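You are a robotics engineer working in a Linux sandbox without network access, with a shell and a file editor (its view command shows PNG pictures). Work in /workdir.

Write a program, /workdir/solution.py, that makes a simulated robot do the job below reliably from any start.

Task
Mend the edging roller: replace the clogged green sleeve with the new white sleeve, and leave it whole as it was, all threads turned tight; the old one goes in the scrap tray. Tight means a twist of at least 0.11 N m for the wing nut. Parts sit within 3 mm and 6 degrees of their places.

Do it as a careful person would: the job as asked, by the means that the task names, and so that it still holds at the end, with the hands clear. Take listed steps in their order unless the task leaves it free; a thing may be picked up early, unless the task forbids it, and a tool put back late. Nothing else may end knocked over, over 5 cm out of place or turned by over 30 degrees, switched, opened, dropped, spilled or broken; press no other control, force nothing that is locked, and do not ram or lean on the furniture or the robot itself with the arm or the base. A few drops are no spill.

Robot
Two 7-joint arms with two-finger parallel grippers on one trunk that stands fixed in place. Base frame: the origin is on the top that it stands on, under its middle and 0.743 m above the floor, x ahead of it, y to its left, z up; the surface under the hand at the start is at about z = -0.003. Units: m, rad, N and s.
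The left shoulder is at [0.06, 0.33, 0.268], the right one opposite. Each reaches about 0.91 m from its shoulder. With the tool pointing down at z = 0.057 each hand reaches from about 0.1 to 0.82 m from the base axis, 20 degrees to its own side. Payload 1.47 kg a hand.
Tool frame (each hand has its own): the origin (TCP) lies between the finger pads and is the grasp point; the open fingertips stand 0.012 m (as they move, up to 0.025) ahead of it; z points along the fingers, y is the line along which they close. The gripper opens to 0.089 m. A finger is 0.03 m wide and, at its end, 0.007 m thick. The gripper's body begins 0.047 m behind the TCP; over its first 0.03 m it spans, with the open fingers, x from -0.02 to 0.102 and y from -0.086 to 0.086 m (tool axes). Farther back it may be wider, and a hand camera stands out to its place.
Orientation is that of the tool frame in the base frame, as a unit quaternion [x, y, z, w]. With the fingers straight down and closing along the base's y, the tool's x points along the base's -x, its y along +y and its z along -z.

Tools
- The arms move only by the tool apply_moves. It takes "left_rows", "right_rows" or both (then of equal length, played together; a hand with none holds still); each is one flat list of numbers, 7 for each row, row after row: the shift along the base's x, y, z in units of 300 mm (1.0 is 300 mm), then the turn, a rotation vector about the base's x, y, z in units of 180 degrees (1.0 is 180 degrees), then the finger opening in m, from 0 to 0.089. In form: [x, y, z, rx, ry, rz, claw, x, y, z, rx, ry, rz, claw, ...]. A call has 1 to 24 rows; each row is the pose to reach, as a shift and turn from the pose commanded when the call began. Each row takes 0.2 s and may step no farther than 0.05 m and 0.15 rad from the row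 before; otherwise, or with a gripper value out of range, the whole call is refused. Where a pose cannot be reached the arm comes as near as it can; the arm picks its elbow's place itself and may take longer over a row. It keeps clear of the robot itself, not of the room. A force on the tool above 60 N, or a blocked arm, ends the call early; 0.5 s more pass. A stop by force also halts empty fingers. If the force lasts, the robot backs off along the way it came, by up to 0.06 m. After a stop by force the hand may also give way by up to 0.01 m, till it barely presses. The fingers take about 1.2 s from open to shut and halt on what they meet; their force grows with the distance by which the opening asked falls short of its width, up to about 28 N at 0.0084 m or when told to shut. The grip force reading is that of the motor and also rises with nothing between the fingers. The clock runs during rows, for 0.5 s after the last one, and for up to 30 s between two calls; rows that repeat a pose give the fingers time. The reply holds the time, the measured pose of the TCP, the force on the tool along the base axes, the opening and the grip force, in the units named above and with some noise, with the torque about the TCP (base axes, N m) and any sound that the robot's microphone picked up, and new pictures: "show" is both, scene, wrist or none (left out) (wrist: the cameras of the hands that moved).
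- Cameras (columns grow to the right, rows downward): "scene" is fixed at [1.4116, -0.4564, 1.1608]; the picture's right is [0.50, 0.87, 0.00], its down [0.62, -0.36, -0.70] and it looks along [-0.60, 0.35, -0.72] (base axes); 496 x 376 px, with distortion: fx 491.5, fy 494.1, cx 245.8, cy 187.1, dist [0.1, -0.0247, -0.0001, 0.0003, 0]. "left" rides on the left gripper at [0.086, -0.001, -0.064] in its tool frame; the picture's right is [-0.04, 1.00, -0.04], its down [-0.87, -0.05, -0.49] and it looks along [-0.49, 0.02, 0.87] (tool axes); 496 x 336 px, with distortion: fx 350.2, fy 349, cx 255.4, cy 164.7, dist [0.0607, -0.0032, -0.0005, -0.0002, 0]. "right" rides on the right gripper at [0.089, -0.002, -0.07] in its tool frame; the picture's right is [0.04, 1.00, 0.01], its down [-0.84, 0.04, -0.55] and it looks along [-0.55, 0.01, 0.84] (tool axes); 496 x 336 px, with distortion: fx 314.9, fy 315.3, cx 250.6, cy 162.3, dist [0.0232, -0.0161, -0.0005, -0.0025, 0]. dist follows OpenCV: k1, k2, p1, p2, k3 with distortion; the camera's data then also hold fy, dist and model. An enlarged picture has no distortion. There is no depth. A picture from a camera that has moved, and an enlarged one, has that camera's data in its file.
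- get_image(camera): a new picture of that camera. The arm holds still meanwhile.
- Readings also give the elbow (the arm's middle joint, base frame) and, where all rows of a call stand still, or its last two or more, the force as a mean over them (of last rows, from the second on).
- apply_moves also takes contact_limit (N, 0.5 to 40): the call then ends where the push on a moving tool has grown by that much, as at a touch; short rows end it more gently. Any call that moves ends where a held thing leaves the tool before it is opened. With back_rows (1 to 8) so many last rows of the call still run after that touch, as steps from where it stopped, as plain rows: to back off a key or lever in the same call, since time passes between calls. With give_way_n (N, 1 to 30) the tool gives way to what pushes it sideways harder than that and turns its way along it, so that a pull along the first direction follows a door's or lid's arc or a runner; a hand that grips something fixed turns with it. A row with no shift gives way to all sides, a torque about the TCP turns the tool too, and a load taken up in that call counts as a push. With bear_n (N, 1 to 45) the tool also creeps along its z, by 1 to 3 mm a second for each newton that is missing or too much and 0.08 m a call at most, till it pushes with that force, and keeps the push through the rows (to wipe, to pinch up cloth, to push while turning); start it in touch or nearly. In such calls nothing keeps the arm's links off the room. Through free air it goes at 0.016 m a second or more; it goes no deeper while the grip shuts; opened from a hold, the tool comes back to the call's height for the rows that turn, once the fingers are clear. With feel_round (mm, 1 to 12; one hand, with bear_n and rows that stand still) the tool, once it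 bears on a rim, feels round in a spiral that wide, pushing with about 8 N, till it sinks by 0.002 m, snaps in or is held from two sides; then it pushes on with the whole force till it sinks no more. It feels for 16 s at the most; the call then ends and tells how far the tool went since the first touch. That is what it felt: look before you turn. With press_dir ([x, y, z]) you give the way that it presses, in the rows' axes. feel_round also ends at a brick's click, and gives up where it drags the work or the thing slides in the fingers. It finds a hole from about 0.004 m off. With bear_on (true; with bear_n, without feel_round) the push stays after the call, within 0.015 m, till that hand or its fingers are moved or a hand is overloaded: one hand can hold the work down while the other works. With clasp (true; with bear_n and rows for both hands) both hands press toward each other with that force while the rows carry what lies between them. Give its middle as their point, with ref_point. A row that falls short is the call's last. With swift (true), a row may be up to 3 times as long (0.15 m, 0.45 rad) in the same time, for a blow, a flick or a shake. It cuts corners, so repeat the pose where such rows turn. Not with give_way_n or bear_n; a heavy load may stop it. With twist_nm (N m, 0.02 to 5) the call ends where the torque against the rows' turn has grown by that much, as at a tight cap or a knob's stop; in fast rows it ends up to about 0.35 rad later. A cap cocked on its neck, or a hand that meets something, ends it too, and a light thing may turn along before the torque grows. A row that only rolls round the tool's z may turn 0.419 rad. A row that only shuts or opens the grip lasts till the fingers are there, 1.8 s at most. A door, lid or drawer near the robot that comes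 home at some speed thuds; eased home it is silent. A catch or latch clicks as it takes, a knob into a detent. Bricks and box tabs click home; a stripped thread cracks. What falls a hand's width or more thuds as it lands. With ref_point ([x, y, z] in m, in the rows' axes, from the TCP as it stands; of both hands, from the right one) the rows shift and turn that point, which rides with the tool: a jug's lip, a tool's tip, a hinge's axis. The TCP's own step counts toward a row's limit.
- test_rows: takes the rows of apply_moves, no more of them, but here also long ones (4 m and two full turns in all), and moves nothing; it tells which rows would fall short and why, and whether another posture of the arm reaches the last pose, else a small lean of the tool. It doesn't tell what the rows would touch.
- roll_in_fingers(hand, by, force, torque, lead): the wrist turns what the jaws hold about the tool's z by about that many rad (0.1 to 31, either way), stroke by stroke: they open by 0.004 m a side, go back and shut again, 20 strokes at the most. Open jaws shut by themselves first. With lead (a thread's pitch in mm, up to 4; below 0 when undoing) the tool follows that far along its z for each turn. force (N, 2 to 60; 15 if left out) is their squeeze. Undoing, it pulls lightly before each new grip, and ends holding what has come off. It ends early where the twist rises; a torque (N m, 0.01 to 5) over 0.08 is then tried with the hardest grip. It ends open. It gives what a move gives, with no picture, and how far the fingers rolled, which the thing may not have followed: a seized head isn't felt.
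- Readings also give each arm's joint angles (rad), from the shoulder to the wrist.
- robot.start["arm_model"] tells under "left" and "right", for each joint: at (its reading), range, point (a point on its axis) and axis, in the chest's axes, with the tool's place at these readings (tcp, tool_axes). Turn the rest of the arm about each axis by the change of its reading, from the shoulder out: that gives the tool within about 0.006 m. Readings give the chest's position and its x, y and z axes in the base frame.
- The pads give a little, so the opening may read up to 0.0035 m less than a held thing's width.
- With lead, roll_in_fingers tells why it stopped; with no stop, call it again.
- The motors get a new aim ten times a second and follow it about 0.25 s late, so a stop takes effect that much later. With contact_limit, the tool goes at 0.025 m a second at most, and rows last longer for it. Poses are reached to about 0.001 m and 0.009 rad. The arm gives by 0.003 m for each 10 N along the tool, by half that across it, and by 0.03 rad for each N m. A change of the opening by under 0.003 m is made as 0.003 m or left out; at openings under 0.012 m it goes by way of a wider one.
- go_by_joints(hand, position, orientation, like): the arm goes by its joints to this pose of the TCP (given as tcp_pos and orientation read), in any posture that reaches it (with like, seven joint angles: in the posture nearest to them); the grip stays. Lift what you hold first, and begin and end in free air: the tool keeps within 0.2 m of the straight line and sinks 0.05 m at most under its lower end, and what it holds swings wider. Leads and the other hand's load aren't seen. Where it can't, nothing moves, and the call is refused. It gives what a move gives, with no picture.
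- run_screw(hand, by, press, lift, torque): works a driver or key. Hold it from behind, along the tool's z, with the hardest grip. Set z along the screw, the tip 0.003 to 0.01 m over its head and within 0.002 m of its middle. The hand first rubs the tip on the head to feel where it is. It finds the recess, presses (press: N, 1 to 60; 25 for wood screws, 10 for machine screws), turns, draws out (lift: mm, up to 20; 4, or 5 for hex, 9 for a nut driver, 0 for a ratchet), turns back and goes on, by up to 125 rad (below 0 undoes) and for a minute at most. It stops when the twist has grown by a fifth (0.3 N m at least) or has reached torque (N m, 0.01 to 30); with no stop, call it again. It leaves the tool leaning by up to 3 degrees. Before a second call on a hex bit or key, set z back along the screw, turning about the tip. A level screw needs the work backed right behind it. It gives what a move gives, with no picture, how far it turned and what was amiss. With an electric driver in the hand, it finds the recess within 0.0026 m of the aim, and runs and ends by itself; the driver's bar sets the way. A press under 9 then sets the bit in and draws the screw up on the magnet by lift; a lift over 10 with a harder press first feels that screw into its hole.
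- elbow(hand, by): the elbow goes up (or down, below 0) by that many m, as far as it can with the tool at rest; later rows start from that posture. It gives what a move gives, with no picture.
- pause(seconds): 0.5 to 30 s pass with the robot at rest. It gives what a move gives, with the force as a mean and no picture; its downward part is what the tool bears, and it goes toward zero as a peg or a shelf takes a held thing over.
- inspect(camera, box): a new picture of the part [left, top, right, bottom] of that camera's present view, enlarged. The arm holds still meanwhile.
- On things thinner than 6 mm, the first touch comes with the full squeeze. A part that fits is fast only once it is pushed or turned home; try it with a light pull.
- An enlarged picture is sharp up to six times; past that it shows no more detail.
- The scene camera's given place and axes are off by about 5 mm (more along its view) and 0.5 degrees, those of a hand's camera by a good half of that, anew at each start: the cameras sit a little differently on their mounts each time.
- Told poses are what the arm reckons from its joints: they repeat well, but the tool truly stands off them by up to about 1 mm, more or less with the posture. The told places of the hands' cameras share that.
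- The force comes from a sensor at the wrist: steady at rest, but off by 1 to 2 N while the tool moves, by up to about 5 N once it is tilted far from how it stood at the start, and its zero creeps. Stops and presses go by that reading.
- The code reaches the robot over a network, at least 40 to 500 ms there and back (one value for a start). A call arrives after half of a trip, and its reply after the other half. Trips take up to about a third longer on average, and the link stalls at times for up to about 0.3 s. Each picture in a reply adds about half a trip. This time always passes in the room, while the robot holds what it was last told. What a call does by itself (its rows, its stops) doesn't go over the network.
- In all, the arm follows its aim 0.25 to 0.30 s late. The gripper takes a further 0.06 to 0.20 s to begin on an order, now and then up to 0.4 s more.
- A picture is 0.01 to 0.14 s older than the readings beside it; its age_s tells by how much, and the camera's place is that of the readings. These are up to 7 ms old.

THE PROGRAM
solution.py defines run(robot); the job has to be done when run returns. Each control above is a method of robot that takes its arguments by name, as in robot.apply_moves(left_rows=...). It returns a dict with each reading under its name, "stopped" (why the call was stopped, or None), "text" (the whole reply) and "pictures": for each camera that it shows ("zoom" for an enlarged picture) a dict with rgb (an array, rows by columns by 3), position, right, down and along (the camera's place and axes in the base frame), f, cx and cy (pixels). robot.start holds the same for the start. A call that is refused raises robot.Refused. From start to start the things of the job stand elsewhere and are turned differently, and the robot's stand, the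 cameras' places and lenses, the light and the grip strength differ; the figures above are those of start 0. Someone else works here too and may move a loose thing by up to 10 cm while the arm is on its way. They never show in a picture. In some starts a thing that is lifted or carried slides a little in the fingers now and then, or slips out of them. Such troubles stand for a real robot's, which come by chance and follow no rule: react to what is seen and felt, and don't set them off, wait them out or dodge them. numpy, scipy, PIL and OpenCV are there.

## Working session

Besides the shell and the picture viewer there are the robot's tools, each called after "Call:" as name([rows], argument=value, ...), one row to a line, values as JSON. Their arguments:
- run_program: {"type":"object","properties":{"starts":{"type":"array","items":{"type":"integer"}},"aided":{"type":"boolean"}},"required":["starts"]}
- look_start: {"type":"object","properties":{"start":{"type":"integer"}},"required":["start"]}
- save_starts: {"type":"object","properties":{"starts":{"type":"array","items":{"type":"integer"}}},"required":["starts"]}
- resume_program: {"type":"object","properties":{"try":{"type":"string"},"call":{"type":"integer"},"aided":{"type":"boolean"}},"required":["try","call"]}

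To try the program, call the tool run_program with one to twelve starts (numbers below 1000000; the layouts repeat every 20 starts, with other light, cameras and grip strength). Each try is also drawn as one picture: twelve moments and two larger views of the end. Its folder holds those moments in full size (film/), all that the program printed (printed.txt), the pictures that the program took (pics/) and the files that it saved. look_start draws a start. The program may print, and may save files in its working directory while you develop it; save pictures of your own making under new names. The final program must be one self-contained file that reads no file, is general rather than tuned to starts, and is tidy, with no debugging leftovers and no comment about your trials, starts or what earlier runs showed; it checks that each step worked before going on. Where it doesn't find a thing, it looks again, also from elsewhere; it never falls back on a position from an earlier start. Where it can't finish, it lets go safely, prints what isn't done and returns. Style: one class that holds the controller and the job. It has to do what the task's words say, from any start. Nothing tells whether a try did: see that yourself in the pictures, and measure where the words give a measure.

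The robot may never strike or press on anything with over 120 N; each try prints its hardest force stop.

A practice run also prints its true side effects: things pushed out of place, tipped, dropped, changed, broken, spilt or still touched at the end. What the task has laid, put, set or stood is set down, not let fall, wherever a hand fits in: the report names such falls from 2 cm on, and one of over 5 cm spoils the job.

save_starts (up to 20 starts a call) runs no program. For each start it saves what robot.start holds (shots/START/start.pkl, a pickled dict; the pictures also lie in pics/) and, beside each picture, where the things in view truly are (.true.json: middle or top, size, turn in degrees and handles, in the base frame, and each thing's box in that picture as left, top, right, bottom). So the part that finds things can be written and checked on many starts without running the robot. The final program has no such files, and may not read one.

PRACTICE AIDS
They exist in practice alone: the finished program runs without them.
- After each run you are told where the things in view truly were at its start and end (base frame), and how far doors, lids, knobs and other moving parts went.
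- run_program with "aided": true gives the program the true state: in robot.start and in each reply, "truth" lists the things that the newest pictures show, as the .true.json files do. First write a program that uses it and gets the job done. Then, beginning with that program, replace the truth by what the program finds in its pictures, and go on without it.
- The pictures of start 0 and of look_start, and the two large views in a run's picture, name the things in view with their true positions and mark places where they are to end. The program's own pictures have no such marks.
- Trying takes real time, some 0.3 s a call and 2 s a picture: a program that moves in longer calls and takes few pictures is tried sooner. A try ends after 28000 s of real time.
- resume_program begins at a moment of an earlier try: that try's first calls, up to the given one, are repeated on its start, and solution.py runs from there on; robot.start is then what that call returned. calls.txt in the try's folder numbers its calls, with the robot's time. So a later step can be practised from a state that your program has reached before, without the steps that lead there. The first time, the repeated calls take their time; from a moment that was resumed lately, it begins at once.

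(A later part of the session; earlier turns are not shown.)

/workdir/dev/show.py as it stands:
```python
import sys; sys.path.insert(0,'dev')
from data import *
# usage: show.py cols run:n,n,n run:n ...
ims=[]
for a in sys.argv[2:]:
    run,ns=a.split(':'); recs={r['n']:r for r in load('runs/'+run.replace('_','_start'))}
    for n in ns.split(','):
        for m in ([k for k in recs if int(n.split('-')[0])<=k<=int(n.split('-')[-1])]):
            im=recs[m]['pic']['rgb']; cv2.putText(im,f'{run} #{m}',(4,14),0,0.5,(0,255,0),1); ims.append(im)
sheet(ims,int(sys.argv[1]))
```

```bash
cd /workdir && cat > lg.sh <<'E'
#!/bin/bash
# lg.sh run_start from to
awk -v a=$2 -v b=$3 '/^ *#[0-9]+/{n=substr($1,2)+0} n>=a&&n<=b' runs/${1/_/_start}/log.txt | grep -v "^  #[0-9]* pic" | sed -E 's/ +/ /g; s/ yaw0 tilt0//; s/ s[01]\.[0-9]{3}//; s/ t-?0 / /; s/NOTE stops so far[^N]*N//; s/stopped in row [0-9]+ \([a-z]+ hand\)//; s/; the commanded.*//' | cut -c1-${4:-170}
E
chmod +x lg.sh; ./lg.sh 011_16 289 304; echo; ./lg.sh 011_18 266 277; echo; ./lg.sh 011_27 266 275; python3 dev/show.py 4 011_17:81,86,87 011_16:70,71,296 011_18:269-271 011_27:268-270
```

```text
 = sight (nut [436.6 -62.8 5.9] 0.012) -> at[437.2 -63.2 5.9] yaw92 tilt0 q0.81 0.51
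 #290 617s L [437.3 -63.4 73.4] az-88 F [ 0.7 0.1 -0.1] Tz 0.04 gap 27.4 
 #291 619s L [436.6 -63.3 42.6] az-88 F [ 0.8 0.1 -0.3] Tz 0.03 gap 27.4 
 = sight (nut [437.2 -63.2 5.9] 0.012) -> at[437.2 -63.5 5.9] yaw90 tilt0 q0.69 0.47
 #293 621s L [436.8 -63.3 43. ] az-88 F [ 0.7 0.1 -0.2] Tz 0.03 gap 3.2 
 TRUE nut [437. -63. 5.] yaw -88.0 tilt 2
 #294 625s L [466. 37.2 231.9] az54 F [ 0.9 0. -0.2] Tz 0.03 gap 2.9 
 TRUE nut [465. 37. 194.] yaw 54.0 tilt 2
 #295 626s L [466.5 36.7 223.6] az54 F [ 0.9 0.1 -0.4] Tz 0.04 gap 2.9 
 TRUE nut [466. 37. 186.] yaw 54.0 tilt 2
 #297 629s L [466.6 37. 207.2] az54 F [ 0.6 0.5 -0.3] Tz 0.04 gap 2.9 STOP
 TRUE nut [466. 37. 169.] yaw 54.0 tilt 2
> feel_for_hole ()
 #298 640s L [462.2 48.6 204.6] az52 F [-7.1 -1.8 11.4] Tz -0.05 gap 2.9 NOTE the left tool went since the first touch: [-0.004, 0.011, -0.0001]
 TRUE nut [462. 48. 167.] yaw 52.0 tilt 0
 TRUE spacer [462. 48. 152.] yaw -43.0 tilt 0
 TRUE guard [462. 48. 141.] yaw 2.0 tilt 0
 TRUE plug [462. 48. 120.] yaw -68.0 tilt 0
 TRUE new sleeve [462. 48. 40.] yaw -63.0 tilt 0
 TRUE frame [554. 48. 5.] yaw 0.0 tilt 0
 #299 641s L [462.2 48.6 204.6] az52 F [-4.3 -2.5 10.4] Tz -0.05 gap 2.9 
 #300 642s L [462.1 48.6 204.6] az52 F [ 0.5 -0.2 0.2] Tz -0.01 gap 2.9 STOP
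> screw_down ()
> plan_turn (-3.11)
 #301 650s L [476.6 29. 203.9] az-125 F [ 5.6 3. -0.9] Tz 0.05 gap 2.9 
 TRUE nut [476. 29. 167.] yaw -125.0 tilt 0
 TRUE spacer [477. 29. 152.] yaw -38.0 tilt 0
 TRUE guard [477. 29. 141.] yaw 7.0 tilt 0
 TRUE plug [477. 29. 120.] yaw -63.0 tilt 0
 TRUE new sleeve [477. 29. 40.] yaw -59.0 tilt 0
 TRUE frame [569. 37. 5.] yaw 5.0 tilt 0
 #302 654s L [468.4 36.2 204.5] az54 F [ 1.6 -1.3 1.3] Tz 0.01 gap 43.2 
 TRUE nut [475. 36. 167.] yaw -42.0 tilt 0
 TRUE spacer [475. 36. 152.] yaw -40.0 tilt 0
 TRUE guard [475. 36. 141.] yaw 5.0 tilt 0
 TRUE plug [475. 35. 120.] yaw -65.0 tilt 0
 TRUE new sleeve [475. 35. 40.] yaw -60.0 tilt 0
 TRUE frame [567. 41. 5.] yaw 3.0 tilt 0
 #303 655s L [469.2 36.5 205.3] az54 F [ 4.4 -2.7 2.1] Tz 0.01 gap 33.1 
 TRUE nut [472. 40. 167.] yaw -45.0 tilt 0
 TRUE spacer [472. 39. 152.] yaw -41.0 tilt 0
 TRUE guard [472. 40. 141.] yaw 4.0 tilt 0
 TRUE plug [472. 39. 120.] yaw -66.0 tilt 0
 TRUE new sleeve [472. 39. 40.] yaw -61.0 tilt 0
 TRUE frame [564. 43. 5.] yaw 2.0 tilt 0
> plan_turn (-3.142)
 #304 665s L [471. 39. 205.1] az-125 F [ 8.3 -0.2 2. ] Tz 0.05 gap 33.1 
 TRUE nut [468. 35. 166.] yaw 136.0 tilt 0
 TRUE spacer [469. 35. 152.] yaw -40.0 tilt 0
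 TRUE guard [469. 35. 141.] yaw 5.0 tilt 0
 TRUE plug [469. 35. 120.] yaw -65.0 tilt 0
 TRUE new sleeve [469. 35. 40.] yaw -60.0 tilt 0
 TRUE frame [561. 40. 5.] yaw 3.0 tilt 0

 = sight (spacer [341.9 -89.5 -2.2] 0.012) -> at[342.3 -89.9 -2.2] q0.73 0.66
 #267 525s L [341.8 -89.5 24.1] az-170 F [-0.2 0.6 0.3] Tz -0.01 gap 16.7 
 #268 528s L [432.2 10.6 226.9] az-170 F [-0.2 0.6 0.1] Tz -0.01 gap 16.7 
 TRUE spacer [433. 11. 200.] yaw -34.0 tilt 0
 #269 529s L [432.5 9.7 208.8] az-170 F [0.1 0.7 0.3] Tz -0.01 gap 16.7 
 TRUE spacer [433. 10. 182.] yaw -34.0 tilt 0
 #271 532s L [432.2 10. 191.6] az-170 F [-0.4 0.7 0. ] Tz 0.0 gap 16.7 STOP
 TRUE spacer [433. 10. 165.] yaw -34.0 tilt 1
> feel_for_hole ()
 #272 539s L [430.8 11. 173.6] az-170 t-1 F [-0.2 0.4 0.6] Tz 0.0 gap 16.3 STOP NOTE the left tool went since the first touch: [-0.0012, 0.0007, 0.0] : it sank and bears 
 TRUE spacer [432. 11. 147.] yaw -30.0 tilt 1
 #273 540s L [430.8 11. 173.5] az-170 t-1 F [-0.5 0.8 0.3] Tz -0.01 gap 16.3 
 #274 541s L [431.1 10.8 173.5] az-170 t-1 F [-0.3 0.9 0.6] Tz -0.01 gap 16.3 STOP
 #275 543s L [431.1 10.8 173.4] az-170 t-1 F [-0.4 0.9 0.2] Tz -0.01 gap 36.5 
 #276 544s L [430.5 10.8 199.1] az-170 t-1 F [0.1 0.8 0.4] Tz -0.01 gap 36.5 
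> check_stack ()
 #277 546s L [432.2 10.4 226.3] az-130 F [-0.3 0.8 0.1] Tz -0.01 gap 70.3 

 #266 519s L [400.8 -80.4 23.4] az-154 F [ 0. -0.5 -0.2] Tz 0.01 gap 17.1 
 #267 522s L [478.9 28.6 227.6] az-154 F [-0.3 -0.1 -0.6] Tz 0.01 gap 17.1 
 TRUE spacer [479. 28. 200.] yaw -28.0 tilt 0
 #268 522s L [479.5 28.9 209.6] az-154 F [-0.1 0.1 -0.5] Tz 0.01 gap 17.1 
 TRUE spacer [480. 28. 182.] yaw -28.0 tilt 0
 #270 526s L [479. 28.6 181.6] az-154 F [-0.2 0. -0.5] Tz 0.01 gap 17.1 STOP
 TRUE spacer [479. 28. 154.] yaw -28.0 tilt 0
> feel_for_hole ()
 #271 544s L [479.1 28.3 173.9] az-154 F [ 2.3 -4.1 6.1] Tz 0.0 gap 17.1 NOTE the left tool went since the first touch: [-0.0004, -0.0002, -0.0009]
 TRUE spacer [479. 28. 147.] yaw -30.0 tilt 0
 #272 545s L [479. 28.2 174. ] az-154 F [ 1.1 -1.9 7.5] Tz 0.01 gap 17.1 
 #273 546s L [479. 28. 173.9] az-154 F [-0.1 0. 0.4] Tz 0.01 gap 17.1 STOP
 TRUE plug [480. 27. 114.] yaw -139.0 tilt 0
 #274 548s L [479.1 28. 173.9] az-154 F [ 0. 0. -0.3] Tz 0.01 gap 37.2 
 #275 549s L [478.9 28. 199.3] az-154 F [-0.2 0. -0.6] Tz 0.01 gap 37.2 
> check_stack ()
```

View /workdir/tmp/m.png

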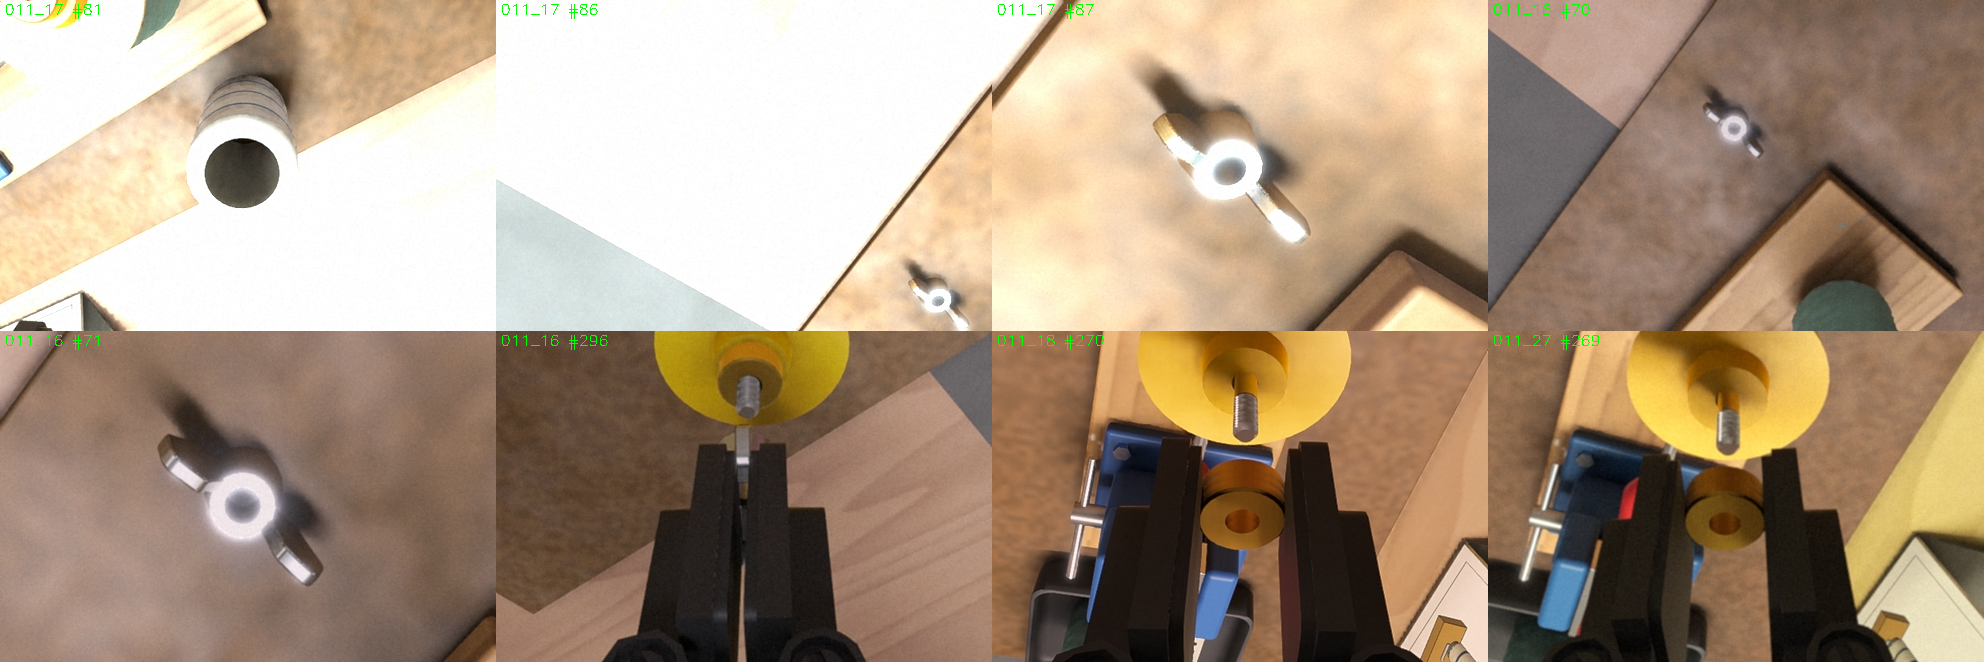

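```bash
cd /workdir && cat dev/vision.py
```

```text
"""Replace the clogged sleeve of an edging roller.

The left hand, fingers down, takes the parts off the upright axle, parks them on the board and
puts them back. The right hand holds the old sleeve while the plug is drawn, and scraps it.
Parts are found by matching their outlines with the edges in the hand cameras' pictures.
"""
import cv2
import numpy as np
from scipy.ndimage import map_coordinates
from scipy.optimize import least_squares
from scipy.spatial.transform import Rotation

MM = 0.001
DEG = np.pi / 180
UP = np.array([0.0, 0.0, 1.0])
UPRIGHT = np.eye(3)
LEVEL = np.eye(3)[:2]

# Proportions of the parts in mm, as (height, outer radius) from the foot up, and their bores.
# The roller's actual size is measured and scales them all.
SLEEVE = [(0, 22), (4, 27.2), (96, 27.2), (100, 22)]
PROFILE = {
    "axle": [(34, 3), (178.5, 3), (180, 2)],
    "hub": [(0, 23), (4, 23), (4, 17.5), (14.8, 17.5), (18, 14.5)],
    "old sleeve": SLEEVE,
    "new sleeve": SLEEVE,
    "plug": [(0, 14.5), (3, 17.5), (14.8, 17.5), (14.8, 22.8), (23, 22.8)],
    "guard": [(0, 29), (3, 29), (3, 11.9), (12, 11)],
    "spacer": [(0, 8.8), (8.4, 8.8), (9, 8.4)],
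    "nut": [(0, 7.3), (11.4, 6)],
}
BORE = {"axle": 0, "hub": 3.3, "old sleeve": 17.8, "new sleeve": 17.8, "plug": 2.9, "guard": 3.4,
        "spacer": 3.3, "nut": 3.2}
WING = np.array([(6.4, 3.2), (11.5, 3.5), (18.3, 12.4), (17.5, 18.9), (14.9, 20.6), (9.2, 19), (5.6, 11.9)])
WING_THICKNESS = 3.2
TRAY_RIM = 0.032
# Height of each part's foot above the board in the finished roller.
SEAT = {"axle": 0, "hub": 34, "old sleeve": 38, "new sleeve": 38, "plug": 124, "guard": 147,
        "spacer": 159, "nut": 169}
AXLE_TIP = 180
GUARD_DISC = 150
SCALES = np.arange(0.88, 1.13, 0.04)
RADIUS = {"old sleeve": 28, "new sleeve": 28, "plug": 23, "guard": 29, "spacer": 9, "nut": 19}
# Where a part is gripped from above: the fingertips' height over its foot, and its width there.
GRIP = {"old sleeve": (81, 53), "new sleeve": (81, 53), "plug": (16.2, 45), "guard": (5.5, 22.6),
        "spacer": (2.2, 18), "nut": (13.5, 3.1)}
# How far above its seat a part may stop when it is lowered lightly over the axle.
SLACK = {"new sleeve": 3, "plug": 15, "guard": 3, "spacer": 3, "nut": 8.3}
# Upright cylinders round the stack, the frame, the vice and their base: place along and across
# the handle, radius and top.
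FRAME = [(0, 0, 30, 190), (42, 0, 6, 95), (80, 0, 10, 100), (120, 0, 15, 110), (200, 0, 70, 120),
         *((u, v, 36, 19) for u in (-25, 20, 65, 110) for v in (-28, 28))]
PITCH = 1.2 * MM
TIGHT = 0.19            # N m, with a margin over what is asked
MOST_STROKES = 24
ATTEMPTS = 3

LEFT, RIGHT = "left", "right"
SHOULDER = {LEFT: np.array([0.06, 0.33, 0.268]), RIGHT: np.array([0.06, -0.33, 0.268])}
REST = {LEFT: np.array([0.35, 0.27, 0.35]), RIGHT: np.array([0.36, -0.33, 0.35])}
WIDE_OPEN = 0.089
ROLL_RANGE = 145 * DEG
AMPLE = 0.018


def unit(v):
    return v / np.maximum(np.linalg.norm(v, axis=-1, keepdims=True), 1e-12)


def turned(rotation_vector):
    return Rotation.from_rotvec(rotation_vector).as_matrix()


def heading(angle):
    """Level unit vectors at these angles from the x axis."""
    return np.stack([np.cos(angle), np.sin(angle), np.zeros_like(angle, dtype=float)], -1)


def make_view(picture, error=np.zeros(6)):
    """A picture as a pinhole view, corrected for the camera's error (shift and turn in its own axes)."""
    focal = np.array([picture["f"], picture.get("fy", picture["f"])])
    centre = np.array([picture["cx"], picture["cy"]])
    rgb = picture["rgb"]
    if picture.get("dist") is not None:
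        matrix = np.array([[focal[0], 0, centre[0]], [0, focal[1], centre[1]], [0, 0, 1]])
        rgb = cv2.undistort(rgb, matrix, np.array(picture["dist"], float))
    axes = np.column_stack([picture["right"], picture["down"], picture["along"]])
    view = {"rgb": rgb, "eye": np.array(picture["position"]), "axes": axes, "focal": focal, "centre": centre}
    smooth = cv2.GaussianBlur(np.log(rgb.astype(np.float32) + 25), (0, 0), 1.0)
    gx, gy = cv2.Sobel(smooth, -1, 1, 0), cv2.Sobel(smooth, -1, 0, 1)
    energy = (gx * gx + gy * gy).sum(2)
    view["edges"] = np.dstack([(gx * gx - gy * gy).sum(2), (2 * gx * gy).sum(2)])
    view["noise"] = 6 * float(np.quantile(energy, 0.4))
    view["field"] = view["edges"] / (cv2.dilate(energy, np.ones((3, 3))) + view["noise"])[..., None]
    return corrected(view, error)


def corrected(view, error):
    return dict(view, eye=view["eye"] + view["axes"] @ error[:3], axes=view["axes"] @ turned(error[3:]))


def project(view, points):
    local = (points - view["eye"]) @ view["axes"]
    return local[..., :2] / np.maximum(local[..., 2:], 1e-3) * view["focal"] + view["centre"]


def inside(name, points):
    """Which points (mm, in the part's own frame) lie in its material."""
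    heights, radii = np.array(PROFILE[name], float).T
    r, z = np.hypot(points[..., 0], points[..., 1]), points[..., 2]
    solid = (r < np.interp(z, heights, radii, left=0, right=0) - 0.1) & (r > BORE[name] + 0.1)
    if name == "nut":
        x = np.abs(points[..., 0])
        low = np.interp(x, *WING[:3].T, left=99, right=99)
        high = np.interp(x, *WING[:1:-1].T)
        solid |= (np.abs(points[..., 1]) < WING_THICKNESS / 2 - 0.1) & (z > low + 0.1) & (z < high - 0.1)
    return solid


def part_edges(name, eye, spacing):
    """Points and tangents along a part's rims and silhouette for an eye in its own frame (mm)."""
    profile = PROFILE[name]
    rims = [(profile[0][0], BORE[name]), (profile[-1][0], BORE[name])]
    if profile is not SLEEVE:
        rims += profile
    points, tangents, lines = [], [], []
    for z, r in rims:
        if r > 0:
            around = heading(np.linspace(0, 2 * np.pi, int(2 * np.pi * np.sqrt(12 * r) / spacing), endpoint=False))
            points.append(around * r + UP * z)
            tangents.append(np.cross(UP, around))
    bearing, distance = np.arctan2(eye[1], eye[0]), np.hypot(eye[0], eye[1])
    for (z0, r0), (z1, r1) in zip(profile, profile[1:]):
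        if z1 - z0 > 5:
            grazing = (r0 + (r1 - r0) * (eye[2] - z0) / (z1 - z0)) / max(distance, 1e-6)
            if abs(grazing) < 1:
                for side in heading(bearing + np.array([-1, 1]) * np.arccos(grazing)):
                    lines.append((side * r0 + UP * z0, side * r1 + UP * z1))
    if name == "nut":
        for x_sign in (-1, 1):
            for y in (-WING_THICKNESS / 2, WING_THICKNESS / 2):
                corners = np.array([(x_sign * x, y, z) for x, z in WING])
                lines += zip(corners, corners[1:])
    for a, b in lines:
        count = int(np.clip(np.linalg.norm(b - a) / spacing, 1, 40 / spacing))
        points.append(a + np.outer((np.arange(count) + 0.5) / count, b - a))
        tangents.append(np.tile(unit(b - a), (count, 1)))
    return np.vstack(points), np.vstack(tangents)


def in_fingers(points, gap):
    """Which points (tool frame) lie in the fingers, with a small margin."""
    x, y, z = np.abs(points[..., 0]), np.abs(points[..., 1]) - gap / 2, fingertip(gap) - points[..., 2]
    return (x < 16.5 * MM) & (z > -0.5 * MM) & (y > -0.3 * MM) & (y < np.where(z < 14 * MM, 8 * MM, 16 * MM))


def fingertip(gap):
    """How far the fingertips stand ahead of the TCP at this opening; they swing on links."""
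    return np.sqrt(0.055 ** 2 - (gap / 2 - 0.009) ** 2) - 0.030


def outline(view, model, origin, axes, scale, spacing):
    """The edges of a model ({part: height of its foot}) that this view can see, in the model's frame (m)."""
    eye = (view["eye"] - origin) @ axes / (scale * MM)
    edges = [part_edges(name, eye - UP * foot, spacing) for name, foot in model.items()]
    points = np.vstack([p + UP * foot for (p, _), foot in zip(edges, model.values())])
    tangents = np.vstack([t for _, t in edges])
    rays = points[:, None] + unit(eye - points)[:, None] * np.geomspace(0.7, 110, 60)[:, None]
    hidden = np.any([inside(name, rays - UP * foot).any(1) for name, foot in model.items()], 0)
    if "hand" in view:
        tcp, tool, gap = view["hand"]
        hidden |= in_fingers((origin + rays @ axes.T * scale * MM - tcp) @ tool, gap).any(1)
    return points[~hidden] * MM, tangents[~hidden]


def edge_normals(view, points, tangents):
    """Pixel positions of edge points, their normals in the picture, and those at twice the angle."""
    pixels = project(view, points)
    along = unit(project(view, points + tangents * 1e-4) - pixels)
    nx, ny = along[..., 1], -along[..., 0]
    return pixels, np.stack([nx, ny], -1), np.stack([nx * nx - ny * ny, 2 * nx * ny], -1)


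def grid(directions, reaches, step):
    """Shifts on a regular grid along the given directions."""
    ticks = [np.arange(-round(reach / step), round(reach / step) + 1) * step for reach in reaches]
    return np.stack(np.meshgrid(*ticks), -1).reshape(-1, len(ticks)) @ np.array(directions)


def match(view, model, origin, axes, scale, shifts, spacing=2.5):
    """How well the model's outline agrees with the picture's edges (at most 1) for each shift."""
    points, tangents = outline(view, model, origin, axes, scale, spacing)
    if len(points) < 8:
        return np.zeros(len(shifts))
    points, tangents = origin + points @ axes.T * scale, tangents @ axes.T
    doubled = edge_normals(view, points, tangents)[2].astype(np.float32)
    to_pixels = view["axes"] @ np.array([[view["focal"][0], 0, 0], [0, view["focal"][1], 0], [*view["centre"], 1]])
    points = ((points - view["eye"]) @ to_pixels).T.astype(np.float32)
    scores = []
    for batch in np.array_split((shifts @ to_pixels).astype(np.float32), len(shifts) // 500 + 1):
        x, y, depth = (np.add.outer(batch[:, k], points[k]) for k in range(3))
        found = cv2.remap(view["field"], x / depth, y / depth, cv2.INTER_LINEAR)
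        scores.append(found.reshape(len(batch), -1) @ doubled.ravel() / len(doubled))
    return np.concatenate(scores)


def scan(view, model, centre, reach, axes, scale):
    """The best score of the model within reach of centre on the same level, and where it has it."""
    step = 1.3 * np.linalg.norm(centre + UP * max(model.values()) * MM - view["eye"]) / view["focal"][0]
    shifts = grid(LEVEL, [min(reach, 0.04)] * 2, step)
    best = 0.0, centre
    for tile in centre + grid(LEVEL, [reach] * 2, 0.0801):
        if np.all(np.abs(project(view, tile) - np.array(view["rgb"].shape[1::-1]) / 2) < 300):
            scores = match(view, model, tile, axes, scale, shifts, 3 * len(model) ** 0.5)
            if scores.max() > best[0]:
                best = scores.max(), tile + shifts[scores.argmax()]
    return best


def refine(views, model, origin, axes, scale, freedoms):
    """Fit the model to the nearest edges in the views.

    Each row of freedoms is one way in which the fit may change, sized by its likely amount: the
    model's shift (3), turn (3) and scale (1), then the camera's error (6). Returns the fit, with
    the share of the outline that lies on an edge as its quality.
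    """
    def placed(amounts):
        change = amounts @ freedoms
        return origin + change[:3], turned(change[3:6]) @ axes, scale + change[6], change[7:]

    def misfits(amounts, pairs):
        at, turn, size, error = placed(amounts)
        return np.concatenate([((project(corrected(view, error), at + points @ turn.T * size) - found) * normals).sum(1)
                               for view, points, found, normals in pairs])

    amounts = np.zeros(len(freedoms))
    for band in (5, 4, 3, 2, 2):
        at, turn, size, error = placed(amounts)
        offsets = np.arange(-band, band + 0.01, 0.25)
        pairs, total = [], 0
        for view in views:
            points, tangents = outline(corrected(view, error), model, at, turn, size, 1.0)
            pixels, normals, doubled = edge_normals(corrected(view, error), at + points @ turn.T * size, tangents @ turn.T)
            across = pixels[:, None] + normals[:, None] * offsets[:, None]
            strength = sum(map_coordinates(view["edges"][..., k], [across[..., 1], across[..., 0]], order=3, prefilter=False)
                           * doubled[:, k:k + 1] for k in range(2))
            inner = strength[:, 1:-1]
            peaks = (inner >= strength[:, :-2]) & (inner > strength[:, 2:]) & (inner > view["noise"] / 2)
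            best = np.argmax(peaks * np.abs(inner) ** 0.25 * np.exp(-(offsets[1:-1] / band) ** 2), 1)
            seen = peaks.any(1)
            pairs.append((view, points[seen], (pixels + normals * offsets[best + 1, None])[seen], normals[seen]))
            total += len(points)
        for _ in range(3):
            weights = 1 / np.hypot(1, misfits(amounts, pairs) * 3 / band)
            amounts = least_squares(lambda a: np.r_[misfits(a, pairs) * weights, a], amounts).x
    at, turn, size, error = placed(amounts)
    quality = np.sum(np.abs(misfits(amounts, pairs)) < 1.2) / max(total, 20)
    return {"origin": at, "axes": turn, "scale": size, "error": error, "quality": quality}


def freedom(shifts=(), turns=(), scale=0.0, camera=False):
    """The rows of freedoms for refine."""
    rows = [np.r_[s, np.zeros(10)] for s in shifts] + [np.r_[np.zeros(3), t, np.zeros(7)] for t in turns]
    if scale:
        rows.append(np.eye(13)[6] * scale)
    if camera:
        rows += list(np.eye(13)[7:] * np.array([2 * MM] * 3 + [0.25 * DEG] * 3)[:, None])
    return np.array(rows)


def colours(view, points):
    """Logarithmic colours of a two-dimensional table of points."""
    pixels = np.clip(project(view, points), -9, 9999).astype(np.float32)
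    return np.log(cv2.remap(view["rgb"], pixels, None, cv2.INTER_LINEAR, borderMode=cv2.BORDER_REPLICATE) + 15.0)


def find_handle(view, axle, scale):
    """How clearly a red bar leads away from the axle, and its bearing."""
    bearings = np.arange(-180, 180, 0.5) * DEG
    line = axle + (heading(bearings)[:, None] * np.linspace(0.11, 0.19, 20)[:, None] + UP * 0.095) * scale

    def redness(aside):
        colour = colours(view, line + heading(bearings + np.pi / 2)[:, None] * aside)
        return colour[..., 0] - colour[..., 1]

    bar = np.mean([redness(aside * MM) for aside in range(-10, 11, 4)], 0)
    scores = (bar - np.maximum(redness(-0.022), redness(0.022))).mean(1)
    return scores.max(), bearings[scores.argmax()]


def find_tray(view, centre, bearing, reach):
    """How clearly (at most 1) a dark rectangle of the tray's size lies near centre, and its middle."""
    cell, best = 2 * MM, (0.0, centre)
    ticks = np.arange(-reach - 0.1, reach + 0.1, cell)
    for angle in bearing + np.arange(-24, 25, 6) * DEG:
        points = centre + ticks[:, None, None] * heading(angle) + ticks[:, None] * heading(angle + np.pi / 2)
        red = colours(view, points + UP * TRAY_RIM * 0.8)[..., 0]
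        scores = 0
        for axis, halves, window in ((0, range(28, 36), (61, 1)), (1, range(34, 43), (1, 49))):
            rise = cv2.blur(np.clip(np.roll(red, -2, axis) - np.roll(red, 2, axis), -0.5, 0.5), window)
            scores += np.max([np.roll(rise, -half, axis) - np.roll(rise, half, axis) for half in halves], 0) / 2
        scores, points = scores[46:-46, 46:-46], points[46:-46, 46:-46].reshape(-1, 3)
        if scores.max() > best[0]:
            best = scores.max(), points[scores.argmax()]
    return best
```

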